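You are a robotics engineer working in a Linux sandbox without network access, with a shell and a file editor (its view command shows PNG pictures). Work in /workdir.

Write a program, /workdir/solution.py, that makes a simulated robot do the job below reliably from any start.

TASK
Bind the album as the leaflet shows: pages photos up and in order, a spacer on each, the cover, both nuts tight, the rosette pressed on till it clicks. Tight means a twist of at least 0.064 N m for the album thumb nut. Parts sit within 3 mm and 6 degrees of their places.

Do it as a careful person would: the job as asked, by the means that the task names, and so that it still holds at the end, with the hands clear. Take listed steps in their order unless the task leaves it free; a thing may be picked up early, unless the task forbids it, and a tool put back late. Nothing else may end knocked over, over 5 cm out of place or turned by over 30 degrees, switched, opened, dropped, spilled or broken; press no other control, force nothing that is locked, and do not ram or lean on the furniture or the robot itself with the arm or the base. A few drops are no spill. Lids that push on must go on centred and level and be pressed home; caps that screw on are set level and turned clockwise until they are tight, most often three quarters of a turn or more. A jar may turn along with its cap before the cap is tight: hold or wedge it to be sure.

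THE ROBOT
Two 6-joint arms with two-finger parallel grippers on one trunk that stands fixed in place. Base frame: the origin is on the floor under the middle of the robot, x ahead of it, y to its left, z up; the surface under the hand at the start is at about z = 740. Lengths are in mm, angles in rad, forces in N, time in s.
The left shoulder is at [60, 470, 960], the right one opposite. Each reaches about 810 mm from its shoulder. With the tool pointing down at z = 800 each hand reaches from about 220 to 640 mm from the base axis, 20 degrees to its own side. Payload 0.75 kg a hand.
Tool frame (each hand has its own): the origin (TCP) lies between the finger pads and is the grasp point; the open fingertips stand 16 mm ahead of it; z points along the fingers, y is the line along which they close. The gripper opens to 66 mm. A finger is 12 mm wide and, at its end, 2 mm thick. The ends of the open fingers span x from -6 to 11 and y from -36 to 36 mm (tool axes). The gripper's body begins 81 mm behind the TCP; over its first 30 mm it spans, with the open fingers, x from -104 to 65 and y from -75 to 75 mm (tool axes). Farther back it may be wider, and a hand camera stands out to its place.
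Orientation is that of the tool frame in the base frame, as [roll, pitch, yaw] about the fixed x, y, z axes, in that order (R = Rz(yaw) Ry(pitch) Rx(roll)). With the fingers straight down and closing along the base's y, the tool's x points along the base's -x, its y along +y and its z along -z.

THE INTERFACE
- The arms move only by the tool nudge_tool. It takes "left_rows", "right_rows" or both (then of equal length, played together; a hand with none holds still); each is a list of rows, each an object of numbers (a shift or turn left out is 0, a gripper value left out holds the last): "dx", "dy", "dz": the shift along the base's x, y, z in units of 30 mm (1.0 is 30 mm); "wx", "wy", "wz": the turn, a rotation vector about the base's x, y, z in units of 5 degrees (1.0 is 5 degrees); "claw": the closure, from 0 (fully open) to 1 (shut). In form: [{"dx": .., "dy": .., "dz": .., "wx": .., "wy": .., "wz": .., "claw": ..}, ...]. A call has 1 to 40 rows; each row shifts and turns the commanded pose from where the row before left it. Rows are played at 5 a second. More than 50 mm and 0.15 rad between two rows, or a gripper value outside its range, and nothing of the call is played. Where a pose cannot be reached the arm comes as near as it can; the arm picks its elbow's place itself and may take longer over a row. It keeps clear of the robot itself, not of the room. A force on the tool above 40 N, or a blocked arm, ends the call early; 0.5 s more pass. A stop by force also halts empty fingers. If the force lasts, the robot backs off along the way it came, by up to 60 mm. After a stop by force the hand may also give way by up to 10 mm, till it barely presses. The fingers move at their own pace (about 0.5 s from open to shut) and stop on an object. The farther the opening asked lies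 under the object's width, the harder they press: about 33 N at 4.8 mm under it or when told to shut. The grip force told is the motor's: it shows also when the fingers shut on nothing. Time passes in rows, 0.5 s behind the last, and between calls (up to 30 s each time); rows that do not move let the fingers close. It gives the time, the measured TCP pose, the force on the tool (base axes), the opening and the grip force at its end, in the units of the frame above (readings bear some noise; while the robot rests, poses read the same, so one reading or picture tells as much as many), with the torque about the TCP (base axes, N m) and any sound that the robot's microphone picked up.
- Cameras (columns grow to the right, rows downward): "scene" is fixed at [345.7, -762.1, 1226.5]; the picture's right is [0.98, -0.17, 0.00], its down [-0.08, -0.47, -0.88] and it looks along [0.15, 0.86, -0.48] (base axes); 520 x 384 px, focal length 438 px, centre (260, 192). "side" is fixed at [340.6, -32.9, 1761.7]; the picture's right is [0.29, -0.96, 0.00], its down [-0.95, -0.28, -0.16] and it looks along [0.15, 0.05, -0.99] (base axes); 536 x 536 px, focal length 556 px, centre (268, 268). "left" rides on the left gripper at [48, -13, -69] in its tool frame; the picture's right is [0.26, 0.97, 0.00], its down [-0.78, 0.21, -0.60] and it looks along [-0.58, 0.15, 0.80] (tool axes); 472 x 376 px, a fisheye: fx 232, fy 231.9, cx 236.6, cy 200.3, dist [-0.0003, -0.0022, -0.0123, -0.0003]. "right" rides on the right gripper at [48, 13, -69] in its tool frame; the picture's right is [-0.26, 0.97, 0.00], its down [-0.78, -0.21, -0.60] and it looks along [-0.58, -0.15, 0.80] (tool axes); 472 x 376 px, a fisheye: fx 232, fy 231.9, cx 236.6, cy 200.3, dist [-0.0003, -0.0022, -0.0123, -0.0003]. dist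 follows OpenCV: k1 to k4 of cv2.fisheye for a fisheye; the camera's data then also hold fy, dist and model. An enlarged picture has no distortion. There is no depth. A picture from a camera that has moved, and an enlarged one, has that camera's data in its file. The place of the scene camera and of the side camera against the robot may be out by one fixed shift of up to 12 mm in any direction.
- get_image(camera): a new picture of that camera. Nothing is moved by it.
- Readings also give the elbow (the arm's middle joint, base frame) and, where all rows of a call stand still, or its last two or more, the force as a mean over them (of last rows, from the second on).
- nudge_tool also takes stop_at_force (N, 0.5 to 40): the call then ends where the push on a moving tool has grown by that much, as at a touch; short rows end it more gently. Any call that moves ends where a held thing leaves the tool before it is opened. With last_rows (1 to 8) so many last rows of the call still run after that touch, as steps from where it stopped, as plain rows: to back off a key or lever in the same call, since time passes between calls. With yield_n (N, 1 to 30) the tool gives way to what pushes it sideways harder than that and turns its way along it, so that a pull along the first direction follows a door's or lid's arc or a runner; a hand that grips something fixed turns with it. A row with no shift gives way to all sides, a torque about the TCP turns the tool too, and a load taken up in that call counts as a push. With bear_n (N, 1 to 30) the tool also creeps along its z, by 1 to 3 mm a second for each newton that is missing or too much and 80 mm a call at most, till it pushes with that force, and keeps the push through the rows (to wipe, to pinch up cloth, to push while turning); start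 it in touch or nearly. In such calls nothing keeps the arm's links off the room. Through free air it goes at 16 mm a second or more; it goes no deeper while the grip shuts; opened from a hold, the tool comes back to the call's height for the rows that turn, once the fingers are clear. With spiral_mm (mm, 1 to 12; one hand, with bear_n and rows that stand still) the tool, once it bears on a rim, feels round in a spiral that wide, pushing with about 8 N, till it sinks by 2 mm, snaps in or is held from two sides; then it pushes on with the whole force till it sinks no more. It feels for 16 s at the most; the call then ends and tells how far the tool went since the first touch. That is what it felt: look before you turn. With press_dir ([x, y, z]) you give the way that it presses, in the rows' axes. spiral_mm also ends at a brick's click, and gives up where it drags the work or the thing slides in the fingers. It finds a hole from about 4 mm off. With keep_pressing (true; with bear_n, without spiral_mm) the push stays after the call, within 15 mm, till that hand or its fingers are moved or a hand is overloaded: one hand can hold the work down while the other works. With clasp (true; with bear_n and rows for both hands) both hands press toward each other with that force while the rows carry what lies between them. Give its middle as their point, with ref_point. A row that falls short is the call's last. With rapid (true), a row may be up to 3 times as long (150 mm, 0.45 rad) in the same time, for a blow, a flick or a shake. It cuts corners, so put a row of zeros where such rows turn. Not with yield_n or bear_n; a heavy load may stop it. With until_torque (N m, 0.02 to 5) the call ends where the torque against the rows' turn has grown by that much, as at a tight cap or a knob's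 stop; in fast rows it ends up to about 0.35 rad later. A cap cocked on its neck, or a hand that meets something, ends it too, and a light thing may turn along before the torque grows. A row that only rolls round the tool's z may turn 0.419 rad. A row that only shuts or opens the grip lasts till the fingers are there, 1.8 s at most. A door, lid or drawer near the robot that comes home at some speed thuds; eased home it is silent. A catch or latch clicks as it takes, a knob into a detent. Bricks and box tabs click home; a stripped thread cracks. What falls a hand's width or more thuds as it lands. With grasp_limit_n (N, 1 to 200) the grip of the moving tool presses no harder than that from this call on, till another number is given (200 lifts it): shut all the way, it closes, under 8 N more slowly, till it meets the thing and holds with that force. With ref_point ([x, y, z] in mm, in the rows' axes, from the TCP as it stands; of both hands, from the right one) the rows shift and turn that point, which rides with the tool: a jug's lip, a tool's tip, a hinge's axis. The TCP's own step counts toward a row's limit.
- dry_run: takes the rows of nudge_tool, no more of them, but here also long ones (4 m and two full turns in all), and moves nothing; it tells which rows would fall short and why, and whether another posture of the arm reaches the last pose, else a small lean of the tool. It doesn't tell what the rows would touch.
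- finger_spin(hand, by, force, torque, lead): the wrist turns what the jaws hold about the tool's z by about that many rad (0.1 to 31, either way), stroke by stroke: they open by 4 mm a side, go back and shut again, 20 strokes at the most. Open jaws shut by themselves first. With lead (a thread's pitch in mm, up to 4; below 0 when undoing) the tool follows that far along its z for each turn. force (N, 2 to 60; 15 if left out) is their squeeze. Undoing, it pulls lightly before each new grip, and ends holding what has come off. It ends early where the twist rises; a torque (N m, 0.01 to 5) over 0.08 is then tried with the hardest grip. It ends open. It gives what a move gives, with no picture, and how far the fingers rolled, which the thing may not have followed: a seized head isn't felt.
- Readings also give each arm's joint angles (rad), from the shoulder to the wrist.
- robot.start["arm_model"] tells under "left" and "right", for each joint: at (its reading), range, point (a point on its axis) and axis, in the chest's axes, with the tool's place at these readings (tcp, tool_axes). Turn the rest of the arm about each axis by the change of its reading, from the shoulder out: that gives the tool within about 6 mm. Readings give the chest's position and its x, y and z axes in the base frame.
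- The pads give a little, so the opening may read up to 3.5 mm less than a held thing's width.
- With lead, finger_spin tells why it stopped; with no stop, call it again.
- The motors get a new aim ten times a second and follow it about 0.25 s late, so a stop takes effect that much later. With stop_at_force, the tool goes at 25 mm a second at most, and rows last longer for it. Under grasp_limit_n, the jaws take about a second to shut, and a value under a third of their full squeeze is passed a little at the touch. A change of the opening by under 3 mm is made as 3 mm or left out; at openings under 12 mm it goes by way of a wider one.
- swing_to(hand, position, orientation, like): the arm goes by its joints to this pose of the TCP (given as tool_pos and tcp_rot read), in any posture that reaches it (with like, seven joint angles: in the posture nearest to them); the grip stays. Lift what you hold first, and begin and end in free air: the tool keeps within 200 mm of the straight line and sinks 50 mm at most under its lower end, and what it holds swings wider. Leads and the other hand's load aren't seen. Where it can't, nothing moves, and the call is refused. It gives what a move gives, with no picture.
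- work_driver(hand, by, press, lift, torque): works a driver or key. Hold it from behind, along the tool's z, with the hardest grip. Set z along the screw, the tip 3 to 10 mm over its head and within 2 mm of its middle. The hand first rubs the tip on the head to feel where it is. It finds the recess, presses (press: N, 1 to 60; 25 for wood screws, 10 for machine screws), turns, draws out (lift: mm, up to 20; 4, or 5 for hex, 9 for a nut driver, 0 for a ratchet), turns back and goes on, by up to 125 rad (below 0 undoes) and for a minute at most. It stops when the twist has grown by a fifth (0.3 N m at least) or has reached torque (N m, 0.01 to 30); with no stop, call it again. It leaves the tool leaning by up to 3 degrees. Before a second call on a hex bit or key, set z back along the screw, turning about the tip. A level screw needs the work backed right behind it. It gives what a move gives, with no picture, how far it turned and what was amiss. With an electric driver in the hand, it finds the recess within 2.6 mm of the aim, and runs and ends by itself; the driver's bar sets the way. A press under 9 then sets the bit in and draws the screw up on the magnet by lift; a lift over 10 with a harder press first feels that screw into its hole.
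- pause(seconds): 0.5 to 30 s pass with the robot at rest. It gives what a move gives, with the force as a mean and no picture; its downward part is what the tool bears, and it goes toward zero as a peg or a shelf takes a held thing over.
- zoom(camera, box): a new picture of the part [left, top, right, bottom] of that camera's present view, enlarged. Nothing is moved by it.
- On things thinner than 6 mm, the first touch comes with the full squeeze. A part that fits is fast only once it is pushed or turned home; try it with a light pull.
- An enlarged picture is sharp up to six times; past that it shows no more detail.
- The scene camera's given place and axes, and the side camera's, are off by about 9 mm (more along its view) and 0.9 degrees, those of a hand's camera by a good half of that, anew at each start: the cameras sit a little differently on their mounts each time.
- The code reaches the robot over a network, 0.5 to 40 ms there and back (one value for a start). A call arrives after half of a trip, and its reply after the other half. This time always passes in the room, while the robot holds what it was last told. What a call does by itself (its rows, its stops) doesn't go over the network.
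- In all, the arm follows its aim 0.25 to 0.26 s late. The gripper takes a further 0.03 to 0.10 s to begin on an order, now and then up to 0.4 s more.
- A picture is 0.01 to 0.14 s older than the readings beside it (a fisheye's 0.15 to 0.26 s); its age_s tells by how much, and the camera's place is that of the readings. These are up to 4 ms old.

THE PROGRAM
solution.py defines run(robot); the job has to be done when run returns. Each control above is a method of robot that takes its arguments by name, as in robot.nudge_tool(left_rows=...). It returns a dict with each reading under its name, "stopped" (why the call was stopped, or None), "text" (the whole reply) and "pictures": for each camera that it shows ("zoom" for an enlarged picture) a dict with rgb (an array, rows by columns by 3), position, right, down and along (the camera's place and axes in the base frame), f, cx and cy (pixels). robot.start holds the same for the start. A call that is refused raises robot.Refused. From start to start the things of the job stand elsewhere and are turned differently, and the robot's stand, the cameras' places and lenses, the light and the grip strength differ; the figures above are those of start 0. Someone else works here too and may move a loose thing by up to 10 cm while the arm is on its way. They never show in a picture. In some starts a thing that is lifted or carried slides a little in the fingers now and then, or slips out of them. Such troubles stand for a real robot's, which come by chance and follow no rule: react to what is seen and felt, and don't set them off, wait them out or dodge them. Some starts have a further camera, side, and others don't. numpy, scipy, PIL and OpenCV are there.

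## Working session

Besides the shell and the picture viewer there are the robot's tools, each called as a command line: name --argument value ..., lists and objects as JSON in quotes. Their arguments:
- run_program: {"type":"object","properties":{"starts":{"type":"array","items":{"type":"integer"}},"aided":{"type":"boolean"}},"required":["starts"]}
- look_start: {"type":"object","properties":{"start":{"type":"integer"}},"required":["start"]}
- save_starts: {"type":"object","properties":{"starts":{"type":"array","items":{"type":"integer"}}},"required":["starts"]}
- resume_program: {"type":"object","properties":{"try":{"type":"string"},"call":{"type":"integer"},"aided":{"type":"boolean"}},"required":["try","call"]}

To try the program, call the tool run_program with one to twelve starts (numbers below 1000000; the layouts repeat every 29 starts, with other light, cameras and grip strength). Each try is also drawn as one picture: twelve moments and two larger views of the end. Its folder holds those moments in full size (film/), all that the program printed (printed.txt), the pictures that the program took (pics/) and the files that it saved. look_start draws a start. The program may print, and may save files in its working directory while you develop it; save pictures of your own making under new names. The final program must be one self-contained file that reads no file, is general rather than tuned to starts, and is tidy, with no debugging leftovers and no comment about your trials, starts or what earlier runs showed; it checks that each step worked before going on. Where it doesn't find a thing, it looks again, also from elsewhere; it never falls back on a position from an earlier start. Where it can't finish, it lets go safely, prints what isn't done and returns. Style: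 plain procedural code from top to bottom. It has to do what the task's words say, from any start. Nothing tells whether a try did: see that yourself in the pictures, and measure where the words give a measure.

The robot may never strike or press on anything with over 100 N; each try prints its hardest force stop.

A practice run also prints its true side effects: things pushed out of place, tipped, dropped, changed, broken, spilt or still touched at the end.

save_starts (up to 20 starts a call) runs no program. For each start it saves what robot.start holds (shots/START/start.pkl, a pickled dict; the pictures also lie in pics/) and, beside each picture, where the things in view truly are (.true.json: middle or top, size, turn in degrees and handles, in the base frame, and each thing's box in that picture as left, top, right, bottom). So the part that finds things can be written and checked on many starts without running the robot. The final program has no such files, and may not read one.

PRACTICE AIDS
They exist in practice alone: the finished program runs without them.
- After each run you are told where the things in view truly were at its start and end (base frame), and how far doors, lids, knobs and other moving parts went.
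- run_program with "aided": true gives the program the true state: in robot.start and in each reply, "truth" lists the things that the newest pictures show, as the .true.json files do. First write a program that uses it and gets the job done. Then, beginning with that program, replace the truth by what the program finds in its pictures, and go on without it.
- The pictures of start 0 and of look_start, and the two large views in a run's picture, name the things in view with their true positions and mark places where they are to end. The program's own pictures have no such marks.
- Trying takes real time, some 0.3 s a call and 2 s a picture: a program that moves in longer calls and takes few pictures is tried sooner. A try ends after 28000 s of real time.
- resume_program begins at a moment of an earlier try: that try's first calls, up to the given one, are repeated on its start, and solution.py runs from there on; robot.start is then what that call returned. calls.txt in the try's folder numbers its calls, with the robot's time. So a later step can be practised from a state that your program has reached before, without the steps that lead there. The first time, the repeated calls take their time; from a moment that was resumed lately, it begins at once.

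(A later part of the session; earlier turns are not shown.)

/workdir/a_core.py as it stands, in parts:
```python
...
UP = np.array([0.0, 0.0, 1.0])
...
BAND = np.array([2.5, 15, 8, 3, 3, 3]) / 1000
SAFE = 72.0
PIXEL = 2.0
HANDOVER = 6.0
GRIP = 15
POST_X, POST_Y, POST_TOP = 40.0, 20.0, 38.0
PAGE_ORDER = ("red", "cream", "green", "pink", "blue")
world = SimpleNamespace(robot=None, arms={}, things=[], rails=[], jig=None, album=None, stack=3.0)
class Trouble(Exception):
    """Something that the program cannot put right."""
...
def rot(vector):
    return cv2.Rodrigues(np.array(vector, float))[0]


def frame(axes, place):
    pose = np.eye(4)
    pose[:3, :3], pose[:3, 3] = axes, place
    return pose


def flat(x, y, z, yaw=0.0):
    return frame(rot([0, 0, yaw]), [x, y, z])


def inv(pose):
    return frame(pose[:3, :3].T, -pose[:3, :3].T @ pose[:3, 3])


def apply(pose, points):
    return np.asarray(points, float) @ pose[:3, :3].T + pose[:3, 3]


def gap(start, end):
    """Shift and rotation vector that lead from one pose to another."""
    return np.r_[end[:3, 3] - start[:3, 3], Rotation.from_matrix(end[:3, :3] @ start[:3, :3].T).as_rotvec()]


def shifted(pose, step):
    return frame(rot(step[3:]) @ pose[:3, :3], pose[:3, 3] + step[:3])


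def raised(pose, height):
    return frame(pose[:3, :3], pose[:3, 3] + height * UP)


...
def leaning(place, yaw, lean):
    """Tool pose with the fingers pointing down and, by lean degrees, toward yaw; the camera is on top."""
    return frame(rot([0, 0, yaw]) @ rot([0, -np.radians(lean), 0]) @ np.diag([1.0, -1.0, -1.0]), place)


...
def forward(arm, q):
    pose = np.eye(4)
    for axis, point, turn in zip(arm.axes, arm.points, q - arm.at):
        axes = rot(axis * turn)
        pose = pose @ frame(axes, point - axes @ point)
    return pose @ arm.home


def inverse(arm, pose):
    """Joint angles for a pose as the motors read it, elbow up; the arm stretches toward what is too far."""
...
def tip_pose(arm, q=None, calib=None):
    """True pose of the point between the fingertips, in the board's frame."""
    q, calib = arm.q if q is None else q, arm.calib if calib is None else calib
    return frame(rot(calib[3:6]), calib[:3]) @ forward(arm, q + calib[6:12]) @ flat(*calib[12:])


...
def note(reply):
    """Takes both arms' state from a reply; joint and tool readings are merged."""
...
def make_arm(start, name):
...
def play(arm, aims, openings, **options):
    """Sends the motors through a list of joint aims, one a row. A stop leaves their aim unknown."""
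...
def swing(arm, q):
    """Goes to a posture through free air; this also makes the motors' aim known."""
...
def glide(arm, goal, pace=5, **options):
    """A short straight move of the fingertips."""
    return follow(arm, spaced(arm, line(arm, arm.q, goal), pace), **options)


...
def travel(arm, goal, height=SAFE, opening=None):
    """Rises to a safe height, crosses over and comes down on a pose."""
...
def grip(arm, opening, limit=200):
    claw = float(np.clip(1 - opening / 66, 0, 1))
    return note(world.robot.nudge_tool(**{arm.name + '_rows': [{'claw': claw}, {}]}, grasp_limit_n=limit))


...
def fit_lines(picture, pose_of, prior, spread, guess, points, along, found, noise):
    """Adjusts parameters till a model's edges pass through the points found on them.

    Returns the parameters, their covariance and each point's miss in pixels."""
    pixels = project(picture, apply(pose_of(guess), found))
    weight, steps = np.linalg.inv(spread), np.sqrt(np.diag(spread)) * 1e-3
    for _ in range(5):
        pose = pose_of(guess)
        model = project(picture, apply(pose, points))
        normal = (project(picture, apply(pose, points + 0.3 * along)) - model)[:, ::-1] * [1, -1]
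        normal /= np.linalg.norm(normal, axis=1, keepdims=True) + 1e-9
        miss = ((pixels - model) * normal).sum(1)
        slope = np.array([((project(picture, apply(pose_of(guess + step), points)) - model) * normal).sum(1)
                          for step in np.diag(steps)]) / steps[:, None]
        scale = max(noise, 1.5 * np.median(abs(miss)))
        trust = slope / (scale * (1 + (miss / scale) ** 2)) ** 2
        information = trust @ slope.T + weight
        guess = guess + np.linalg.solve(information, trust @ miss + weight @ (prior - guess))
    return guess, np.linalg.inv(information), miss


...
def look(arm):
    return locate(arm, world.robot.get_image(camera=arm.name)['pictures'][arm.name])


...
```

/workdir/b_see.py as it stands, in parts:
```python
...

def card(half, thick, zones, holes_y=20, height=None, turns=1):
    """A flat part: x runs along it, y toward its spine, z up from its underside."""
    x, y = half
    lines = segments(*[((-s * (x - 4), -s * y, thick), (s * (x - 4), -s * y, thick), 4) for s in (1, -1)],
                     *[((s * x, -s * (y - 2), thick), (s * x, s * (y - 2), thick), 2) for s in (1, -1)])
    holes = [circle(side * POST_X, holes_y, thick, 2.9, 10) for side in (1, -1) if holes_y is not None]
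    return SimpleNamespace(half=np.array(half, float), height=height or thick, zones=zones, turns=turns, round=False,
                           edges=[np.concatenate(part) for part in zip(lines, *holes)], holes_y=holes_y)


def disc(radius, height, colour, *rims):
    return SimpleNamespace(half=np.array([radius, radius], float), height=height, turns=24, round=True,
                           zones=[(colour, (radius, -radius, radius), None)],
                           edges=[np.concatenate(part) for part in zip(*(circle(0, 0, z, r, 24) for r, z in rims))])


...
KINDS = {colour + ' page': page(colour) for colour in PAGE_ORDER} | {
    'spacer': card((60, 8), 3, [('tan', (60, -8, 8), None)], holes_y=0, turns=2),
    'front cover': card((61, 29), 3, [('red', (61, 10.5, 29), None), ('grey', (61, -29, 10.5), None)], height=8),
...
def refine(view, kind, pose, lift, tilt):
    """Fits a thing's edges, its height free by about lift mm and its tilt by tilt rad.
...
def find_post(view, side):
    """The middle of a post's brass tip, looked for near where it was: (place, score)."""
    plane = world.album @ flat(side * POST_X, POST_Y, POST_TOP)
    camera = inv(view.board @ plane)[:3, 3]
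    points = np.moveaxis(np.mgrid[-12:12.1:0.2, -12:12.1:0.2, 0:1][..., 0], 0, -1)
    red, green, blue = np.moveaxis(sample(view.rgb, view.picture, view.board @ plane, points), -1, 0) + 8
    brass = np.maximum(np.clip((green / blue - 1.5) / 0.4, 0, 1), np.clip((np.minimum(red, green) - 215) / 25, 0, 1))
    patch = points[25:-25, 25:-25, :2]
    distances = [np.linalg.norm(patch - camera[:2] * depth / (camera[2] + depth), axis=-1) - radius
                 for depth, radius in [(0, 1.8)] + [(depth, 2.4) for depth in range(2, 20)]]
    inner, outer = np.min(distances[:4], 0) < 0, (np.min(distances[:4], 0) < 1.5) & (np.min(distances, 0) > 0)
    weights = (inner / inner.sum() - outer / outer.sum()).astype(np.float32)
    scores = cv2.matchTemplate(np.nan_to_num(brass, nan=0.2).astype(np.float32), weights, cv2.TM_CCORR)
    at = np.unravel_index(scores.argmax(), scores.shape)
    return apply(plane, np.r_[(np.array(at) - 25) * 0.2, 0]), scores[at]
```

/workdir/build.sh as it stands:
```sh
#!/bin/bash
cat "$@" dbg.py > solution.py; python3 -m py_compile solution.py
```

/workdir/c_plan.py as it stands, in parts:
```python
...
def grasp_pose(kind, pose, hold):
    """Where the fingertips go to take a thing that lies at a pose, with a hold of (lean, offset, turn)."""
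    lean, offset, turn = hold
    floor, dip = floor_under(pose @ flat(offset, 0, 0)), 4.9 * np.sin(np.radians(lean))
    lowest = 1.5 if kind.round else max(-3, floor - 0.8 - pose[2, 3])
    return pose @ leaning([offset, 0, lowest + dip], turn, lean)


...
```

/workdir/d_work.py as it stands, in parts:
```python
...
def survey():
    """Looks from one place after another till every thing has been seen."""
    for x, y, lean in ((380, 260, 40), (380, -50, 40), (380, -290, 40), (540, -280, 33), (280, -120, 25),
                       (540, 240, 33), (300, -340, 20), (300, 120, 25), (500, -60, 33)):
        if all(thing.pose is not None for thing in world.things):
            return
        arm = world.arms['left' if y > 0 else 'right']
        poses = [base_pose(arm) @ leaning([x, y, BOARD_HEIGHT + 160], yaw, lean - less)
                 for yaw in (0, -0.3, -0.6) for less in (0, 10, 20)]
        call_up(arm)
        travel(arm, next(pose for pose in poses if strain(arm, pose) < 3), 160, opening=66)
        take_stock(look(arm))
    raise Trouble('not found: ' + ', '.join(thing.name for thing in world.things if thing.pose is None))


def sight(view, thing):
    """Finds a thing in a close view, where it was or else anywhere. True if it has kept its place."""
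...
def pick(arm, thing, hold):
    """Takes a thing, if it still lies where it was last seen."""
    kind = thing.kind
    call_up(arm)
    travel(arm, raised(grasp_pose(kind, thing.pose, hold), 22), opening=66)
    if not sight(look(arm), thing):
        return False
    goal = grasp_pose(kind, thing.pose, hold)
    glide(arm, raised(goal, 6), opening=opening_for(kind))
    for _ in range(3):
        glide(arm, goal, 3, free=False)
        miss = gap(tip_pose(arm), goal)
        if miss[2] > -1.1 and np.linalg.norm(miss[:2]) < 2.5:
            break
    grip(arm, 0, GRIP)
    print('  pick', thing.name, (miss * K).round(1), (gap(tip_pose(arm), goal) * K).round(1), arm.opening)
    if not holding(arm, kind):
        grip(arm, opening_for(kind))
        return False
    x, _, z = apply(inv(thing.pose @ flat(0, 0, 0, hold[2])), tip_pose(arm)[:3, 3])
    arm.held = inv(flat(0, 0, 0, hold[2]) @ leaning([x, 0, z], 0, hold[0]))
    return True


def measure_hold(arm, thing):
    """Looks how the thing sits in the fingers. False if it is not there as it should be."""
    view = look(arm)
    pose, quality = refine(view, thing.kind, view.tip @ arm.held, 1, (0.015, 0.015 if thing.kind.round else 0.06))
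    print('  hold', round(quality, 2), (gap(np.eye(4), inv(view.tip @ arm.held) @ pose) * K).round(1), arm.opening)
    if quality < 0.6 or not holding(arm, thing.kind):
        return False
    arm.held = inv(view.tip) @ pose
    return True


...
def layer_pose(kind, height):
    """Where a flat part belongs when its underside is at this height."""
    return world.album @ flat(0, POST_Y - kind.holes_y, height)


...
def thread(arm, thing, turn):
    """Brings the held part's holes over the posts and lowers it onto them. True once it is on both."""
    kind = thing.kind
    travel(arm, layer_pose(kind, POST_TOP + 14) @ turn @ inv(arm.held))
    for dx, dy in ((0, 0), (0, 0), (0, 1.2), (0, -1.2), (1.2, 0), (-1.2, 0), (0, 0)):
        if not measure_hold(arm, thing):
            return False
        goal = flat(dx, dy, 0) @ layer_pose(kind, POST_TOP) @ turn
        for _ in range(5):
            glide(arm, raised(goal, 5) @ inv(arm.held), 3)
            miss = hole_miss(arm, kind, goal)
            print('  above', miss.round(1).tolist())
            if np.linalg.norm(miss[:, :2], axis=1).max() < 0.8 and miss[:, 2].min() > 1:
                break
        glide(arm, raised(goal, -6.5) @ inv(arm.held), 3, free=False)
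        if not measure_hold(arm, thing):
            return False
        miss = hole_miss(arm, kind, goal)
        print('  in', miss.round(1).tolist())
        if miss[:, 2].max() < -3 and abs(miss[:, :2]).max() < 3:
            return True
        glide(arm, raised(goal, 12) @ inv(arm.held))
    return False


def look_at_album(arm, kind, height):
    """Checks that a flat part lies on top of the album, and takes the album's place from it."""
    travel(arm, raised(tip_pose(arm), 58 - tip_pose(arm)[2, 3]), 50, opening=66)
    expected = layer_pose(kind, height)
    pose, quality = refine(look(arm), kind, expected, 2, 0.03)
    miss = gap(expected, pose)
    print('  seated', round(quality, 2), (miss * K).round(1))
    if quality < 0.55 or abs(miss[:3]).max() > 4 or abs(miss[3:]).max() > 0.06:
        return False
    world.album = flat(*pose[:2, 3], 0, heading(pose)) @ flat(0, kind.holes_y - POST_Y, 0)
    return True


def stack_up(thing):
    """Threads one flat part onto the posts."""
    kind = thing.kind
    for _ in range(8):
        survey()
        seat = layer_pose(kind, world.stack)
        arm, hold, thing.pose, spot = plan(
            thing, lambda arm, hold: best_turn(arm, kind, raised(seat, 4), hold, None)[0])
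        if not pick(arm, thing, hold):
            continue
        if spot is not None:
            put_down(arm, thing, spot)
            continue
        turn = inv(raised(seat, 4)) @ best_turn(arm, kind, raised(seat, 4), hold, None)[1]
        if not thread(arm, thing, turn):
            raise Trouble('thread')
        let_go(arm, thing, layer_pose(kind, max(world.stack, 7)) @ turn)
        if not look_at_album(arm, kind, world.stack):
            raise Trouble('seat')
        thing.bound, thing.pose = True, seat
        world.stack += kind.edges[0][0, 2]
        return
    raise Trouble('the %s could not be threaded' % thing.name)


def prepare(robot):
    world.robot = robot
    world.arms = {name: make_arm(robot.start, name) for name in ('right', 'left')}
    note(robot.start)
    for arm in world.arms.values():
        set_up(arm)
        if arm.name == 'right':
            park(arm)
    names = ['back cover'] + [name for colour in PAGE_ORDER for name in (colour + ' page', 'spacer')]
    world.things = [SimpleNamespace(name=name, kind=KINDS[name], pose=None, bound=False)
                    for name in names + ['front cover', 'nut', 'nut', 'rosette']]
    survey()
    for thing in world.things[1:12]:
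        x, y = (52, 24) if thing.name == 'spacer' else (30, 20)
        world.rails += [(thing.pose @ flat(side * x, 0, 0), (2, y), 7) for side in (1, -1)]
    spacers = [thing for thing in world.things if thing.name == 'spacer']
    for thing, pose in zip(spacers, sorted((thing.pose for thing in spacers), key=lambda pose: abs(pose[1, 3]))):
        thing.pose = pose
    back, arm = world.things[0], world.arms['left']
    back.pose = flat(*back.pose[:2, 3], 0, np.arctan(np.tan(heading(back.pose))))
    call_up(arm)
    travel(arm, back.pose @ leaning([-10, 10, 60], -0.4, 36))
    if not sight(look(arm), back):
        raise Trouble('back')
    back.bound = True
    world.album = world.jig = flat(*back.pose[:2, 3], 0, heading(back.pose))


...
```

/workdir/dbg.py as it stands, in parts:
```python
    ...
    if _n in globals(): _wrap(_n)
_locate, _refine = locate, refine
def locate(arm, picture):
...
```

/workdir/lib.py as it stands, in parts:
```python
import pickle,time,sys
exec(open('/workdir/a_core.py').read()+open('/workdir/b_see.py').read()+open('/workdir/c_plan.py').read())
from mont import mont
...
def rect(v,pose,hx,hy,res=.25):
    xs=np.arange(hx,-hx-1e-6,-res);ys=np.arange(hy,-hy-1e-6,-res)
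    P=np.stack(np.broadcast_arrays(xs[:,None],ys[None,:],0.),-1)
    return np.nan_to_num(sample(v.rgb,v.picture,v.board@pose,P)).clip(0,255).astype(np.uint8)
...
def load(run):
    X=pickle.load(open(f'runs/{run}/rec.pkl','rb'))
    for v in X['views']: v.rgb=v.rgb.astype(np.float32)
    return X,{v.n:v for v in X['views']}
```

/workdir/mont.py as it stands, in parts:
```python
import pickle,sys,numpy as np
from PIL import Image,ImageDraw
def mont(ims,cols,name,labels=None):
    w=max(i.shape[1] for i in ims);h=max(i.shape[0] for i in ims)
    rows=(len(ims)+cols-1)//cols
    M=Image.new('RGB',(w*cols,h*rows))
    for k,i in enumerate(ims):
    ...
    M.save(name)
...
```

```bash
cd /workdir && cat > t17.py <<'E'
from lib import *
X,V=load('016_start1')
S=pickle.load(open('runs/016_start1/states.pkl','rb'))
A=world.album=pickle.loads(S[37])['album'];print(A[:3,3])
for n in (37,134,107):
    I=rect(V[n],A@flat(-40,20,38),3,3,.6)
    print(I[:,5].T)
E
python3 t17.py
```

```text
[-55.23   0.09   0.  ]
[[113 130 211 238 235 236 235 197 113  59  55]
 [ 70  96 191 232 233 229 222 173  88  44  45]
 [ 15  42 139 188 192 182 165 116  49  26  36]]
[[122 161 212 234 231 229 227 182 110 124 130]
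 [ 85 132 198 227 229 226 219 163  85  96 102]
 [ 28  78 157 201 208 202 178 113  45  60  66]]
[[139 136 128  84  51  48  50  59 107 153 140]
 [ 93  95  89  55  31  28  28  35  84 131 121]
 [ 30  32  36  14   0   0   1   9  56 101  92]]
```

```bash
cd /workdir && python3 - <<'E'
s=open('b_see.py').read()
s=s.replace("""    brass = np.maximum(np.clip((green / blue - 1.5) / 0.4, 0, 1), np.clip((np.minimum(red, green) - 215) / 25, 0, 1))
""","""    glare = ndimage.binary_dilation((green > 205) & (green > 0.96 * red) & (green > 1.05 * blue), iterations=4)
    brass = np.maximum(np.clip((green / blue - 1.45) / 0.35, 0, 1), glare)
""")
open('b_see.py','w').write(s)
E
cat > t17.py <<'E'
from lib import *
X,V=load('016_start1')
S=pickle.load(open('runs/016_start1/states.pkl','rb'))
A=world.album=pickle.loads(S[37])['album'];print(A[:3,3])
for n in (37,50,54,88,92,103,107,130,134):
    v=V[n]
    r=[find_post(v,s) for s in (1,-1)]
    print(n,inv(v.board@A)[:3,3].round(),[((apply(inv(A),p)[:2]-[s*40,20]).round(1).tolist(),round(float(sc),2)) for (p,sc),s in zip(r,(1,-1))])
E
python3 t17.py
```

```text
[-55.23   0.09   0.  ]
37 [-17.  22. 148.] [([0.4, -0.4], 0.75), ([0.8, 0.4], 0.74)]
50 [ -4.   8. 121.] [([0.0, -0.4], 0.91), ([0.2, -0.2], 0.87)]
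54 [ -3.   7. 149.] [([-0.2, -0.4], 0.93), ([0.2, -0.2], 0.91)]
88 [ -3.  28. 122.] [([0.6, 0.2], 0.87), ([0.2, -0.2], 0.66)]
92 [ -2.  28. 146.] [([0.2, -0.8], 0.93), ([-0.0, -0.2], 0.81)]
103 [ -3.   8. 120.] [([-0.4, -0.4], 0.88), ([0.2, 0.0], 0.82)]
107 [ -4.   9. 147.] [([-0.4, 0.0], 0.82), ([0.2, 0.6], 0.93)]
130 [-24.  29. 124.] [([0.0, 0.0], 0.83), ([-0.0, 0.6], 0.8)]
134 [-25.  29. 148.] [([0.4, -0.6], 0.87), ([0.2, -0.2], 0.74)]
```

```bash
cd /workdir && python3 - <<'E'
s=open('d_work.py').read()
a=s.index('def look_at_album');b=s.index('def stack_up')
s=s[:a]+'''def follow_album(view):
    """Takes the album's place from the tips of its posts, where both show."""
    (far, first), (near, second) = (find_post(view, side) for side in (1, -1))
    print('  posts', round(first, 2), round(second, 2), apply(inv(world.album), [far, near])[:, :2].round(1).tolist())
    if min(first, second) > 0.65 and abs(np.linalg.norm(far - near) - 2 * POST_X) < 1.3:
        seen = flat(*(far + near)[:2] / 2, 0, np.arctan2(*(far - near)[1::-1])) @ flat(0, -POST_Y, 0)
        world.album = shifted(world.album, 0.7 * gap(world.album, seen))


def settle_layer(arm, kind, lean):
    """Checks that a flat part lies flat on the stack, and pats it down where it has wedged on the posts."""
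    for _ in range(4):
        travel(arm, world.album @ leaning([0, 12, 58], 0, lean), 50, opening=66)
        view = look(arm)
        follow_album(view)
        seat = layer_pose(kind, world.stack)
        fits = [refine(view, kind, seat @ frame(rot([0, way * min(lift / 60, 0.16), 0]), lift * UP), 3, (0.04, 0.06))
                for lift in np.arange(0, POST_TOP - world.stack, 6) for way in (1, -1)]
        pose, quality = max(fits, key=lambda fit: fit[1])
        miss = gap(seat, pose)
        print('  seated', round(quality, 2), (miss * K).round(1))
        if quality > 0.6 and abs(miss[:3]).max() < 2 and abs(miss[3:]).max() < 0.05:
            return True
        if quality > 0.6 and np.linalg.norm(miss[:2]) > 4:
            return False
        pat = world.album @ leaning([14, POST_Y - 1, world.stack + 4], 0, lean)
        glide(arm, raised(pat, POST_TOP + 6 - world.stack), 10, opening=0)
        glide(arm, pat, 3, free=False)
        glide(arm, raised(pat, POST_TOP + 6 - world.stack), 10)
    return False


'''+s[b:]
s=s.replace("if not look_at_album(arm, kind, world.stack):","if not settle_layer(arm, kind, hold[0]):")
s=s.replace("""    for x, y, lean in ((380, 260, 40), (380, -50, 40), (380, -290, 40), (540, -280, 33), (280, -120, 25),
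                       (540, 240, 33), (300, -340, 20), (300, 120, 25), (500, -60, 33)):""",
"""    for x, y, lean in ((380, 260, 40), (540, 240, 33), (380, -50, 40), (380, -290, 40), (540, -280, 33),
                       (280, -120, 25), (300, -340, 20), (300, 120, 25), (500, -60, 33)):""")
s=s.replace("grip(arm, 0, GRIP)","grip(arm, 0, kind.squeeze)")
s=s.replace("miss[2] > -1.1 and","miss[2] > -1.3 and")
s=s.replace("""            glide(arm, raised(goal, 5) @ inv(arm.held), 3)""","""            glide(arm, raised(goal, 6) @ inv(arm.held), 3)""")
s=s.replace("""        for _ in range(5):
            glide(arm, raised(goal, 6)""","""        for slack in (0.7, 0.7, 0.8, 0.9, 1.1, 1.3):
            glide(arm, raised(goal, 6)""")
s=s.replace("axis=1).max() < 0.8 and miss","axis=1).max() < slack and miss")
s=s.replace("""    if not sight(look(arm), back):
        raise Trouble('back')
""","""    view = look(arm)
    if not sight(view, back):
        raise Trouble('back')
""")
open('d_work.py','w').write(s)
s=open('b_see.py').read()
s=s.replace("def card(half, thick, zones, holes_y=20, height=None, turns=1):","def card(half, thick, zones, holes_y=20, height=None, turns=1, squeeze=16):")
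s=s.replace("holes_y=holes_y)","holes_y=holes_y, squeeze=squeeze)")
s=s.replace("turns=24, round=True,","turns=24, round=True, squeeze=15,")
s=s.replace("holes_y=0, turns=2)","holes_y=0, turns=2, squeeze=28)")
open('b_see.py','w').write(s)
s=open('c_plan.py').read()
s=s.replace("floor - 0.8 - pose[2, 3]","floor + 0.3 - pose[2, 3]")
open('c_plan.py','w').write(s)
s=open('a_core.py').read()
s=s.replace("GRIP = 15\n","").replace("SAFE = 72.0","SAFE = 64.0")
open('a_core.py','w').write(s)
E
echo "RESUME=('016_start1',107,'assemble')" > res.py; ./build.sh a_core.py b_see.py c_plan.py d_work.py res.py
```

```text
(no output)
```

resume_program --try "016_start1" --call 107

```text
start 1: the program ran to its end; ended at 321 s after 28 calls; force stops 0; side effects: none; picture: runs/017_start1/film.png
truly, at the start (base frame, mm): red album page middle [635.0, 295.0, 755.0], turned -90.0 degrees; spacer strip middle [480.0, -100.0, 754.0], turned -90.0 degrees; cream album page middle [480.0, 205.0, 755.0], turned -90.0 degrees; spacer strip middle [480.0, -148.0, 754.0], turned -90.0 degrees; green album page middle [480.0, 385.0, 755.0], turned -90.0 degrees; spacer strip middle [480.0, -196.0, 754.0], turned -90.0 degrees; pink album page middle [635.0, 205.0, 755.0], turned -90.0 degrees; spacer strip middle [480.0, -244.0, 754.0], turned -90.0 degrees; blue album page middle [480.0, 295.0, 755.0], turned -90.0 degrees; spacer strip middle [480.0, -292.0, 754.0], turned -90.0 degrees; album front cover middle [635.0, -105.0, 757.0], turned -90.0 degrees; album thumb nut middle [445.0, -41.0, 752.0], turned -41.0 degrees; album thumb nut middle [428.0, -348.0, 746.0], turned -21.0 degrees; red rosette middle [690.0, -222.0, 752.0], turned -56.0 degrees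; album back cover middle [505.0, 50.0, 765.0], turned -90.0 degrees; brown project board middle [560.0, 50.0, 746.0], turned -90.0 degrees
truly, at the end (base frame, mm): red album page middle [505.0, 50.0, 751.0], turned -90.0 degrees; spacer strip middle [504.0, 70.0, 752.0], turned -90.0 degrees; cream album page middle [504.0, 50.0, 756.0], turned -90.0 degrees; spacer strip middle [504.0, 70.0, 757.0], turned -90.0 degrees; green album page middle [480.0, 385.0, 755.0], turned -90.0 degrees; spacer strip middle [480.0, -196.0, 754.0], turned -90.0 degrees; pink album page middle [635.0, 205.0, 755.0], turned -90.0 degrees; spacer strip middle [480.0, -244.0, 754.0], turned -90.0 degrees; blue album page middle [480.0, 295.0, 755.0], turned -90.0 degrees; spacer strip middle [480.0, -292.0, 754.0], turned -90.0 degrees; album front cover middle [635.0, -105.0, 757.0], turned -90.0 degrees; album thumb nut middle [445.0, -41.0, 752.0], turned -40.0 degrees; album thumb nut middle [428.0, -348.0, 746.0], turned -21.0 degrees; red rosette middle [690.0, -222.0, 752.0], turned -56.0 degrees; album back cover middle [505.0, 50.0, 765.0], turned -90.0 degrees; brown project board middle [560.0, 50.0, 746.0], turned -90.0 degrees
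  plan spacer 6.6 right (31, -12, 0) 0.0 (array([-125.,  -64.,    0.]), np.float64(0.0))
  sight spacer 0.84 1.0 [ 0.1  0.   0.1  6.1  1.6 -2.3]
  pick spacer [-0.3  0.  -0.1 -4.2  3.2 -4.2] [-0.4 -0.1 -0.4 -5.5  3.7 -3.3] 14.8
  release [0.1 0.2 3.4 0.3 1.7 0.9]
  plan spacer 0.3 left (31, -12, 0) 0.0 None
  sight spacer 0.76 0.99 [-0.2 -0.1 -0.4 -1.4 -9.9 -2.9]
  pick spacer [ 0.6 -1.5  0.1 -3.4 -0.7 -0.3] [ 0.6 -1.5 -0.  -3.4 -0.7 -0.4] 14.8
  hold 0.94 [-0.5  0.2 -1.3 -2.  54.  -0.4] 14.8
  above [[-0.5, 1.0, 6.1], [-0.4, 0.3, 6.9]]
  above [[-0.5, 0.8, 6.2], [-0.5, 0.2, 7.0]]
  above [[-0.9, 0.9, 4.0], [-0.9, 0.3, 5.1]]
  above [[0.8, -0.4, 10.3], [0.8, -1.1, 10.5]]
  above [[-0.2, -0.2, 6.0], [-0.1, -0.6, 6.5]]
  hold 0.82 [ 0.3  0.  -0.2 -0.8  0.6 -1.6] 14.8
  in [[-0.2, -0.6, -6.9], [-0.2, -0.9, -6.2]]
  release [0.2 0.4 1.4 5.1 4.2 4.3]
  posts 0.93 0.68 [[40.6, 19.6], [-39.8, 19.6]]
  seated 0.94 [ 4.3  0.1  9.1 -4.8 78.6 -7. ]
Traceback (most recent call last):
  File "solution.py", line 1134, in run
    globals()[RESUME[2]]()
    ~~~~~~~~~~~~~~~~~~~~^^
  File "solution.py", line 1070, in assemble
    stack_up(thing)
    ~~~~~~~~^^^^^^^
  File "solution.py", line 1110, in g
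    r = f(*a, **kw); checkpoint(name + ' ' + getattr(a[0], 'name', '') if a and name != 'prepare' else name); return r
  File "solution.py", line 1031, in stack_up
    raise Trouble('seat')
<run_path>.Trouble: seat

calls 135 real 76
```

```bash
cd /workdir && python3 - <<'E'
s=open('d_work.py').read()
a=s.index("        fits = [refine(view, kind, seat @ frame");b=s.index("        pat = world.album")
s=s[:a]+'''        pose, quality = refine(view, kind, seat, 2, 0.03)
        miss = gap(seat, pose)
        print('  seated', round(quality, 2), (miss * K).round(1))
        if quality > least and abs(miss[:3]).max() < 2 and abs(miss[3:]).max() < 0.04:
            return True
'''+s[b:]
s=s.replace("""    for _ in range(4):
        travel(arm, world.album @ leaning([0, 12, 58]""","""    for least in (0.8, 0.7, 0.6):
        travel(arm, world.album @ leaning([0, 12, 58]""")
s=s.replace("""        glide(arm, pat, 3, free=False)
""","""        glide(arm, pat, 3, free=False)
        print('  pat', (gap(pat, tip_pose(arm)) * K).round(1))
""")
open('d_work.py','w').write(s)
E
./build.sh a_core.py b_see.py c_plan.py d_work.py res.py
```

```text
(no output)
```

resume_program --try "016_start1" --call 107

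```text
start 1: the program ran to its end; ended at 738 s after 212 calls; force stops 0; side effects: alb cover is still touched; picture: runs/018_start1/film.png
truly, at the start (base frame, mm): red album page middle [635.0, 295.0, 755.0], turned -90.0 degrees; spacer strip middle [480.0, -100.0, 754.0], turned -90.0 degrees; cream album page middle [480.0, 205.0, 755.0], turned -90.0 degrees; spacer strip middle [480.0, -148.0, 754.0], turned -90.0 degrees; green album page middle [480.0, 385.0, 755.0], turned -90.0 degrees; spacer strip middle [480.0, -196.0, 754.0], turned -90.0 degrees; pink album page middle [635.0, 205.0, 755.0], turned -90.0 degrees; spacer strip middle [480.0, -244.0, 754.0], turned -90.0 degrees; blue album page middle [480.0, 295.0, 755.0], turned -90.0 degrees; spacer strip middle [480.0, -292.0, 754.0], turned -90.0 degrees; album front cover middle [635.0, -105.0, 757.0], turned -90.0 degrees; album thumb nut middle [445.0, -41.0, 752.0], turned -41.0 degrees; album thumb nut middle [428.0, -348.0, 746.0], turned -21.0 degrees; red rosette middle [690.0, -222.0, 752.0], turned -56.0 degrees; album back cover middle [505.0, 50.0, 765.0], turned -90.0 degrees; brown project board middle [560.0, 50.0, 746.0], turned -90.0 degrees
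truly, at the end (base frame, mm): red album page middle [506.0, 50.0, 751.0], turned -90.0 degrees; cream album page middle [505.0, 51.0, 756.0], turned -90.0 degrees; spacer strip middle [505.0, 71.0, 757.0], turned -90.0 degrees; green album page middle [505.0, 50.0, 761.0], turned -90.0 degrees; spacer strip middle [505.0, 70.0, 762.0], turned -90.0 degrees; pink album page middle [505.0, 50.0, 766.0], turned -90.0 degrees; spacer strip middle [505.0, 70.0, 767.0], turned -90.0 degrees; blue album page middle [505.0, 51.0, 771.0], turned -90.0 degrees; spacer strip middle [505.0, 71.0, 772.0], turned -90.0 degrees; album front cover middle [504.0, 50.0, 784.0], turned -91.0 degrees; album thumb nut middle [445.0, -41.0, 752.0], turned -41.0 degrees; album thumb nut middle [428.0, -348.0, 746.0], turned -21.0 degrees; red rosette middle [690.0, -222.0, 752.0], turned -56.0 degrees; album back cover middle [505.0, 50.0, 765.0], turned -90.0 degrees; brown project board middle [560.0, 50.0, 746.0], turned -90.0 degrees; photo album leaflet middle [842.0, 38.0, 873.0], turned -90.0 degrees
 1.1, -3.7], [0.7, 1.1, -5.5]]
  release [ -0.4  -0.2   3.   -9.6 -10.4  -8. ]
  posts 0.87 0.51 [[40.2, 20.2], [-41.2, 21.0]]
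  seated 0.94 [ -0.4  -0.2   1.9  -1.2 -47.1  -8.9]
  pat [-0.7  0.5  0.5 -6.5 -6.1 -3. ]
  posts 0.89 0.52 [[40.2, 20.2], [-41.2, 20.2]]
  seated 0.98 [-0.8  0.5 -0.3  0.6 -5.5 -1.3]
CHECKPOINT stack_up spacer call 276
  plan front cover 5.6 right (39, -34, 0) 1.0 None
  sight front cover 0.89 1.0 [  0.4   1.4  -0.2   1.2   5.1 -10.6]
  pick front cover [ 0.2 -0.5 -0.  -7.4  6.1 -6. ] [ 0.3 -0.3  0.1 -8.   5.8 -4.4] 57.3
  hold 0.99 [  0.2  -0.3   0.2  -5.7  -3.3 -10.8] 57.3
  above [[-1.9, -0.1, 3.2], [-1.9, 0.3, 3.8]]
  above [[-1.8, 1.1, 2.9], [-1.8, 1.2, 3.4]]
  above [[-2.1, -0.8, 3.6], [-2.1, -0.7, 4.1]]
  above [[0.4, 3.1, 10.5], [0.4, 2.9, 10.2]]
  above [[-0.5, 0.3, 5.2], [-0.5, 0.8, 5.7]]
  hold 1.0 [0.  0.  0.  0.4 1.8 0.2] 57.3
  in [[0.8, 3.6, 0.2], [0.8, 3.9, -0.2]]
  hold 0.98 [-0.  -0.  -0.   0.2 -0.8  0.4] 57.3
  above [[-0.6, -0.2, 5.7], [-0.6, 0.7, 6.4]]
  above [[0.8, 0.9, 11.4], [0.8, 2.0, 11.7]]
  above [[0.7, 1.2, 6.7], [0.7, 2.0, 7.4]]
  above [[0.1, 2.0, 5.2], [0.1, 1.6, 5.2]]
  above [[1.5, 0.6, 7.6], [1.5, 0.8, 7.3]]
  above [[0.6, 1.8, 6.9], [0.6, 1.5, 6.9]]
  hold 0.98 [-0.   0.   0.  -0.2  1.  -0.2] 57.3
  in [[1.5, 1.3, -0.2], [1.5, 1.5, -0.7]]
  hold 1.0 [ 0.   0.  -0.1 -1.1 -0.9  0.2] 57.3
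  above [[0.3, 1.1, 7.5], [0.3, 0.7, 7.5]]
  above [[-0.3, 0.7, 4.6], [-0.3, 0.4, 4.8]]
  above [[0.5, 0.6, 7.6], [0.5, 0.7, 7.5]]
  above [[-0.9, -2.1, 1.2], [-0.9, -2.1, 1.4]]
  above [[0.1, 1.4, 9.9], [0.1, 0.9, 9.4]]
  above [[0.5, 1.6, 7.1], [0.5, 0.9, 6.8]]
  hold 1.0 [-0.  -0.   0.1  2.8  1.7  0.5] 57.3
  in [[2.0, 2.8, 0.8], [2.0, 2.7, -0.3]]
  hold 1.0 [ 0.   0.  -0.1 -1.1 -0.4 -0.1] 57.3
  above [[-0.0, 0.6, 6.9], [-0.0, 1.3, 7.2]]
  above [[-0.2, -0.9, 0.9], [-0.2, -0.1, 1.2]]
  above [[-0.0, 0.6, 4.2], [-0.0, 1.2, 4.6]]
  above [[-0.5, -0.4, 3.8], [-0.5, 0.3, 4.4]]
  hold 0.52 [ -0.1  -0.5   0.1   2.6 -29.4  -8.2] 57.3
Traceback (most recent call last):
  File "solution.py", line 1131, in run
    globals()[RESUME[2]]()
    ~~~~~~~~~~~~~~~~~~~~^^
  File "solution.py", line 1067, in assemble
    stack_up(thing)
    ~~~~~~~~^^^^^^^
  File "solution.py", line 1107, in g
    r = f(*a, **kw); checkpoint(name + ' ' + getattr(a[0], 'name', '') if a and name != 'prepare' else name); return r
  File "solution.py", line 1025, in stack_up
    raise Trouble('thread')
<run_path>.Trouble: thread

calls 319 real 636
```

```bash
cd /workdir && grep -v "^  above" runs/018_start1/printed.txt | head -90; grep -c above runs/018_start1/printed.txt
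```

```text
  plan spacer 6.6 right (31, -12, 0) 0.0 (array([-125.,  -64.,    0.]), np.float64(0.0))
  sight spacer 0.83 0.98 [ 0.   0.   0.2  9.4 -1.8 -2.6]
  pick spacer [ 0.   0.4 -0.2 -2.   2.7 -2.7] [-0.   0.3 -0.3 -2.2  2.9 -2.7] 14.8
  release [-0.1 -0.2  3.4  1.7 -1.5  0.1]
  plan spacer 0.3 left (31, -12, 0) 0.0 None
  sight spacer 0.8 1.0 [ 0.  -0.5 -0.4  8.4 -7.6  2.2]
  pick spacer [-0.3 -0.4  0.   3.8  2.9  9.3] [-0.7 -0.9  0.   4.   1.6 11.2] 14.8
  hold 0.96 [ 0.7  0.2  0.   0.3  6.6 -2.8] 14.8
  hold 0.74 [-0.2 -0.  -0.1 -0.  -6.4  1.7] 14.8
  in [[-0.1, -1.2, -5.4], [-0.1, -1.0, -6.2]]
  release [-0.1 -0.6  2.4 -9.4 -7.1 -9. ]
  posts 0.93 0.72 [[40.6, 19.0], [-39.4, 19.0]]
  seated 0.81 [ -6.    0.2  -0.1   1.2 -10.    1.6]
  pat [ -1.2  -0.6   2.1 -10.4 -11.1 -10.4]
  posts 0.92 0.74 [[40.4, 19.8], [-40.0, 19.6]]
  seated 0.94 [ 0.4 -0.4  0.3 -0.4 -3.7 -1.8]
CHECKPOINT stack_up spacer call 138
  plan green page 0.6 left (39, 0, 0) -0.0 None
  sight green page 0.91 1.0 [ 0.4  0.5 -0.5  0.5  0.4  1.3]
  pick green page [-0.3  0.3 -0.8  9.3 22.2  6. ] [-0.1 -0.1 -0.7  7.2 21.2  2.3] 55.4
  hold 0.98 [ 0.2  0.2 -0.2  9.9 15.8  2.1] 55.4
  hold 0.9 [0.1 0.  0.2 0.8 2.9 0.9] 55.4
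  in [[-0.6, 0.5, -5.7], [-0.6, -0.2, -4.8]]
  release [-0.3  0.9  4.2  3.   4.4  6.3]
  posts 0.5 0.43 [[40.6, 20.4], [-44.0, 18.2]]
  seated 0.95 [-0.4  1.4  0.3  2.6  9.8 -0.2]
CHECKPOINT stack_up green page call 154
  plan spacer 6.6 right (31, -12, 0) 0.0 (array([-125.,  -63.,    0.]), np.float64(0.0))
  sight spacer 0.85 1.0 [-0.1  0.4  0.8  3.2  3.5 -2.2]
  pick spacer [ 0.5  0.5  0.7  7.1 -5.6  4.2] [ 0.7  0.5  0.7  6.1 -8.1  5.9] 14.8
  release [ 0.5 -0.7  4.4 -2.1 -0.7 -3.7]
  plan spacer 0.3 left (31, -12, 0) 0.0 None
  sight spacer 0.71 1.0 [ 0.3 -0.9 -0.4 -4.1 -8.1 -0.8]
  pick spacer [ 1.2 -1.2 -0.2  1.7  4.2  3.7] [ 1.1 -1.  -0.2  2.4  4.3  4. ] 14.8
  hold 0.84 [  0.1   0.    0.1   0.1  -8.4 -11.2] 14.8
  hold 0.83 [ 0.2  0.  -0.1 -0.5  4.9  0.3] 14.8
  in [[-0.9, 0.2, -6.1], [-0.9, 0.2, -6.1]]
  release [-0.7  0.   0.9 -3.3 -1.3  1.6]
  posts 0.93 0.66 [[40.6, 19.6], [-40.0, 19.8]]
  seated 0.92 [ 0.6 -0.4 -0.8 -9.4  2.3 -1. ]
CHECKPOINT stack_up spacer call 183
  plan pink page 0.0 left (31, 0, 0) -0.0 None
  sight pink page 0.93 0.97 [ 2.6 -0.3 -1.5 -3.4 -0.4  1.8]
  pick pink page [ 0.6 -0.7  1.4  6.7 11.9  5.6] [ 0.9 -0.9  1.7  7.1 10.9  3.7] 55.4
  hold 0.98 [0.5 0.1 0.8 0.7 5.6 3.2] 55.4
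  hold 0.93 [ 0.1  0.   0.   0.5  2.2 -0.6] 55.4
  in [[-1.1, 0.5, -5.8], [-1.1, 1.1, -6.2]]
  release [-1.1  1.2  7.  -9.3 -8.1 -4.4]
  posts 0.85 0.93 [[39.2, 20.8], [-40.0, 20.8]]
  seated 0.91 [-0.7  0.8  0.2 -6.9  2.9 -2.6]
CHECKPOINT stack_up pink page call 202
  plan spacer 6.6 right (31, -12, 0) 0.0 (array([-125.,  -62.,    0.]), np.float64(0.0))
  sight spacer 0.87 1.0 [-0.1  0.7  1.   2.5  1.7 -4.9]
  pick spacer [ 0.3  0.6  1.  -3.7 -0.5  3.3] [-0.9  0.1  0.1 -5.5  5.4  1.7] 14.8
  release [-1.2  0.4  4.4 -1.8  0.2  1.6]
  plan spacer 0.3 left (31, -12, 0) 0.0 None
  sight spacer 0.79 1.0 [-0.6 -0.  -0.5 -7.  -8.4 -0.2]
  pick spacer [ 0.7 -0.  -0.8 -1.8 -3.4 -0.3] [ 0.9  0.2 -1.  -0.2 -3.4  0.7] 14.8
  hold 0.81 [  0.7   0.    1.    0.3  -5.8 -14.6] 14.8
  hold 0.87 [-0.1 -0.   0.  -1.3  0.2  3.3] 14.8
  in [[-0.8, 1.2, -6.3], [-0.8, 1.3, -6.7]]
  release [ -0.6  -0.2   2.2 -12.2  -8.6  -6.2]
  posts 0.92 0.61 [[40.4, 20.0], [-40.0, 20.4]]
  seated 0.78 [-0.7 -0.3  1.5  5.  -9.1 -1.6]
  pat [ -0.9  -0.2   1.1 -11.1 -10.4 -10.4]
  NOLOCK left
  posts 0.92 0.55 [[40.2, 20.2], [-40.8, 19.2]]
  seated 0.84 [-1.1 -0.1  1.4  5.2 -3.2  1.1]
CHECKPOINT stack_up spacer call 232
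  plan blue page 0.2 left (36, 0, 0) 0.0 None
  sight blue page 0.9 0.98 [ 0.7  0.4 -1.9 -3.2  0.  -1.5]
  pick blue page [-0.   0.1  0.4 10.7 10.4  4.1] [-0.  -0.1  0.2  6.5 10.8  7. ] 55.0
  hold 1.0 [ 0.4  0.1 -0.  13.2  2.2 -1.9] 55.0
  hold 0.95 [ 0.1  0.   0.2 -3.8 -7.9 -0.2] 55.0
  in [[-0.9, 1.0, -8.3], [-0.9, 1.2, -8.3]]
  release [-1.   0.1  4.   0.8  1.7 -3.5]
  posts 0.79 0.92 [[39.0, 20.2], [-39.4, 20.4]]
  seated 0.98 [-1.1  0.4  1.   6.3 -0.9 -1.8]
CHECKPOINT stack_up blue page call 247
  plan spacer 6.8 right (36, -12, 0) 1.0 (array([-125.,  -63.,    0.]), np.float64(0.0))
  sight spacer 0.81 1.0 [-0.1  1.   0.4  6.8 -0.1 -9. ]
  pick spacer [ 0.3  0.1  0.4 -2.   3.8 -8.4] [-0.1  0.4  0.  -4.3  5.7 -2.9] 14.8
  release [-1.2 -0.2  3.2 -1.   5.   4.5]
  plan spacer 0.3 left (31, -12, 0) 0.0 None
  sight spacer 0.6 1.0 [-1.8  1.1 -0.3 -4.3 -5.3 -2.4]
  pick spacer [ -0.1   0.7  -0.9  -8.6  -6.  -11.1] [  0.1   0.3  -0.9 -13.6  -6.5  -6.3] 14.8
  hold 0.94 [  1.4   0.3   1.   -1.  -16.3   2.3] 14.8
  hold 0.96 [  0.   -0.1   0.5  -0.5 -21.6  -1.9] 14.8
  in [[0.7, 1.1, -3.7], [0.7, 1.1, -5.5]]
  release [ -0.4  -0.2   3.   -9.6 -10.4  -8. ]
44
```

```bash
cd /workdir && cat > jj.py <<'E'
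import sys,pickle
from a_core import *
np.set_printoptions(suppress=True,linewidth=200,precision=0)
D=pickle.load(open('runs/'+sys.argv[1]+'/rec.pkl','rb'));a,b=int(sys.argv[2]),int(sys.argv[3]);n0=int(sys.argv[4]) if len(sys.argv)>4 else 0
cmd={}
if n0:
    W=pickle.loads(pickle.load(open('runs/'+sys.argv[5]+'/states.pkl','rb'))[n0]);world.arms=W['arms']
    for n,arm in world.arms.items(): cmd[n]=forward(arm,arm.aim)
else:
    for n in('left','right'): world.arms[n]=make_arm(D['start'],n)
note(D['start'])
for i,(k,kw,r) in enumerate(D['rec'],1+n0):
    if k=='swing_to': cmd[kw['hand']]=frame(Rotation.from_euler('xyz',kw['orientation']).as_matrix(),kw['position'])
    if 'left_joint angles' not in r: continue
    q0={n:x.q for n,x in world.arms.items()};note(r)
    for n,arm in world.arms.items():
        rows=kw.get(n+'_rows')
        if rows:
            A=[]
            for x in rows:
                cmd[n]=shifted(cmd[n],np.r_[[x.get(c,0)*30 for c in('dx','dy','dz')],[np.radians(x.get(c,0)*5) for c in('wx','wy','wz')]]);A.append(inverse(arm,cmd[n]))
            if i==a: print(arm.q.round(2).tolist())
            if a<=i<=b: print(i,n[0],len(rows),'dq',(arm.q-q0[n])*1e3,'lag',(arm.q-A[max(-2,-len(A))])*1e3,'comp',(A[max(-2,-len(A))]-A[-1])*1e3,r[n+'_force'])
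E
python3 jj.py 018_start1 283 319 107 016_start1
```

```text
[1.07, 1.12, 0.71, -0.64, 1.09, -1.77]
283 r 27 dq [ 354.  119. -402.   88.  443.   72.] lag [-3.  5. 23.  5. -0. -5.] comp [ 1. 15. -5. -6. -4.  7.] [5.8, 10.0, -2.1]
285 r 8 dq [ -0.  13.  -3.  12. -17.  -0.] lag [ 2.  9.  7.  1.  6. -1.] comp [-1. 15.  0.  5. -3.  0.] [-4.0, -9.8, 0.0]
286 r 6 dq [ 0.  0.  2. -2. -7.  2.] lag [ 2. 37. 12.  9. -1.  2.] comp [ -1. -14.  -0.  -3.  -4.  -0.] [5.3, 11.8, -2.1]
287 r 6 dq [-0. -8. 14. -3. -0. -0.] lag [ 2. 30. 24.  6. -7.  7.] comp [ -1. -14.  -0.  -3.   4.  -6.] [1.9, 2.0, -1.2]
288 r 6 dq [ -1.   0. -16.  -2.  -3.  -3.] lag [  1.  37.  -6.   8.   8. -13.] comp [ -1. -14.   0.  -3.  -4.   6.] [-1.9, -2.9, 1.0]
289 r 7 dq [  0.  14. -17.   8.  20.  -6.] lag [-0. 15. -7.  5.  8. -7.] comp [-0. 14.  0.  3.  4.  0.] [-6.6, -11.6, 0.6]
290 r 11 dq [  1.  13.  -3. -15. -23.  21.] lag [ 0. -2.  7.  0. -1. -0.] comp [ 0. 14.  0. -3. -0.  6.] [4.5, 9.1, 4.0]
292 r 8 dq [ -0. -12.  -7.  21.  28. -32.] lag [ 1. 47.  3.  5. -1.  1.] comp [ -1. -14.  -0.   3.   0.  -6.] [3.5, 5.7, -2.0]
294 r 6 dq [-0.  4. -8. -2. 13.  8.] lag [-1.  9.  3. 11.  9. -8.] comp [ 0. 20.  0. -2.  1.  4.] [-2.0, -2.5, -1.4]
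295 r 5 dq [  0.  -0. -15.  -1.   9.  -4.] lag [-1. 24. -4. 10. 14. -5.] comp [ 0. -0. -0. -3.  0. -0.] [-2.5, -7.1, -0.2]
296 r 7 dq [ -1.  12. -12.   5.   3. -11.] lag [-2. 10. -2.  9.  6. -6.] comp [ 0. 20. -0.  0.  0. -4.] [0.6, 2.3, -0.5]
297 r 6 dq [ -1. -28.  70. -17. -55.  27.] lag [ -2.  51.  -7.  11.   2. -13.] comp [ -0. -19.   9.  -3.  -0.   4.] [2.5, 5.8, -2.2]
298 r 5 dq [-1. -1. -3. -5.  6.  6.] lag [-2. 49.  4.  1.  1. -5.] comp [ -0. -20.   0.  -0.  -0.   5.] [3.5, 6.4, -2.1]
299 r 5 dq [ 0. -0.  0.  5. -2. -8.] lag [-2. 27.  7.  2. -4. -2.] comp [-0.  0. -0.  3.  0. -5.] [-0.2, 1.9, -1.9]
300 r 11 dq [  1.  15.  -0. -13. -10.  22.] lag [-2. -1.  7.  4.  4. -5.] comp [ 0. 20.  0. -3. -0.  5.] [-4.6, -10.9, 1.6]
302 r 8 dq [  0. -28.  -3.  14.  26. -21.] lag [-2. 44.  3.  0.  3.  6.] comp [ -0. -20.  -0.   3.   0.  -5.] [1.7, 2.8, 0.6]
304 r 9 dq [  0.  18. -10.   1.  -6.  -8.] lag [ -2.  10.  -3.   8.  10. -21.] comp [ 0. 20.  0.  0. -0.  6.] [-3.8, -8.8, -0.9]
305 r 5 dq [ 0.  1.  7. -0. -6.  8.] lag [-2.  6. 14.  5. -5. -9.] comp [ 0. 20.  0.  0.  1.  6.] [4.4, 8.8, -2.6]
306 r 5 dq [-0. -5.  3. -4. -2.  7.] lag [-2. 44. 10.  7. -2. -5.] comp [ -0. -20.   0.  -4.   1.   6.] [5.7, 11.0, -1.9]
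307 r 5 dq [-0.  0. 17. -2. -5.  4.] lag [-2.  6. 24.  2. -4. 10.] comp [ 0. 20. -0.  0.  1. -6.] [-0.7, -1.7, -2.1]
308 r 7 dq [  0. -16.  10.  -6. -14.   5.] lag [-1. 38. 17.  1. -3.  2.] comp [ -0. -20.   0.  -0.  -1.  -0.] [3.7, 5.8, -1.2]
309 r 6 dq [ -1.  10. -12.   4.   5.  -8.] lag [ -2.  13.  -6.   4.   9. -10.] comp [-0. 19.  0.  4. -0.  0.] [-4.7, -8.1, -0.1]
310 r 11 dq [  2.  20.  -8. -17. -14.  24.] lag [-1.  6. -1. -2.  3. -3.] comp [ 0. 19.  0. -4. -1.  6.] [1.7, 3.4, 2.7]
312 r 8 dq [ -0. -23.  -1.  18.  26. -33.] lag [-2. 47.  5. -1. -4.  5.] comp [ -0. -19.  -0.   4.   1.  -6.] [6.2, 11.7, -1.9]
314 r 9 dq [  0.  13. -11.   5.  18.   6.] lag [-0. 11. -4.  3.  8. -8.] comp [-0. 19.  0.  4.  1.  6.] [-5.1, -9.8, -0.7]
315 r 5 dq [-0. 11. -2. -2.  1.  2.] lag [-1. 17.  5.  2.  1. 11.] comp [ 0. 18. -0.  0.  1. -6.] [7.2, 14.3, -2.5]
316 r 7 dq [ 0. -1. -9.  4.  5. -8.] lag [-1. 52. -2.  1.  5.  3.] comp [ -0. -18.  -0.   4.   1.  -6.] [6.7, 12.3, -2.4]
317 r 5 dq [ 0. -1.  1.  2.  4. -2.] lag [-1. 48.  8.  1.  2.  4.] comp [ -0. -19.  -0.   4.   1.  -6.] [6.5, 12.3, -3.1]
318 r 10 dq [  1.  27. -13. -13. -13.  23.] lag [ 1. 16. -6.  3.  9. -1.] comp [ 0. 19.  0. -4. -1.  6.] [6.5, 13.7, -2.4]
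```

```bash
cd /workdir && cat > e1.py <<'E'


def run(robot):
    world.robot = robot
    world.arms = {name: make_arm(robot.start, name) for name in ('right', 'left')}
    note(robot.start)
    arm = world.arms['left']
    A = np.array([-0.6, 0.9, 0.7, 0.3, 1.0, -1.5])
    d = np.array([0.02, 0.09, -0.06, 0.05, 0.05, 0.05])
    B = A - d
    swing(arm, A)
    print(forward(arm, A)[:3, 3])
    def trial(name, f, n=8):
        L = []
        for _ in range(n):
            f(B); f(A); L.append(arm.q - A)
        L = np.array(L) * 1e3
        P = np.array([gap(forward(arm, A), forward(arm, A + l / 1e3))[:3] for l in L])
        print(name, 'mean', L.mean(0).round(1), 'sd', L.std(0, ddof=1).round(1), 'tip sd', P.std(0, ddof=1).round(2))
    trial('swing', lambda q: swing(arm, q))
    def nudge(n, **kw):
        return lambda q: play(arm, list(np.linspace(arm.aim, q, n + 1)[1:]) + [q] * 2, [None] * (n + 2), **kw)
    trial('nudge4', nudge(4))
    trial('nudge20', nudge(20))
    trial('rapid', nudge(4, rapid=True))
    trial('stopf', nudge(4, stop_at_force=40))
    swing(arm, A)
    trial('torque', nudge(4, until_torque=5))
    swing(arm, A)
    trial('yield', nudge(4, yield_n=30))
E
cp solution.py sol_keep.py; ./build.sh a_core.py b_see.py e1.py; sed -i 's/^_locate, _refine = locate, refine/_locate, _refine = locate, refine/' dbg.py
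```

```text
(no output)
```

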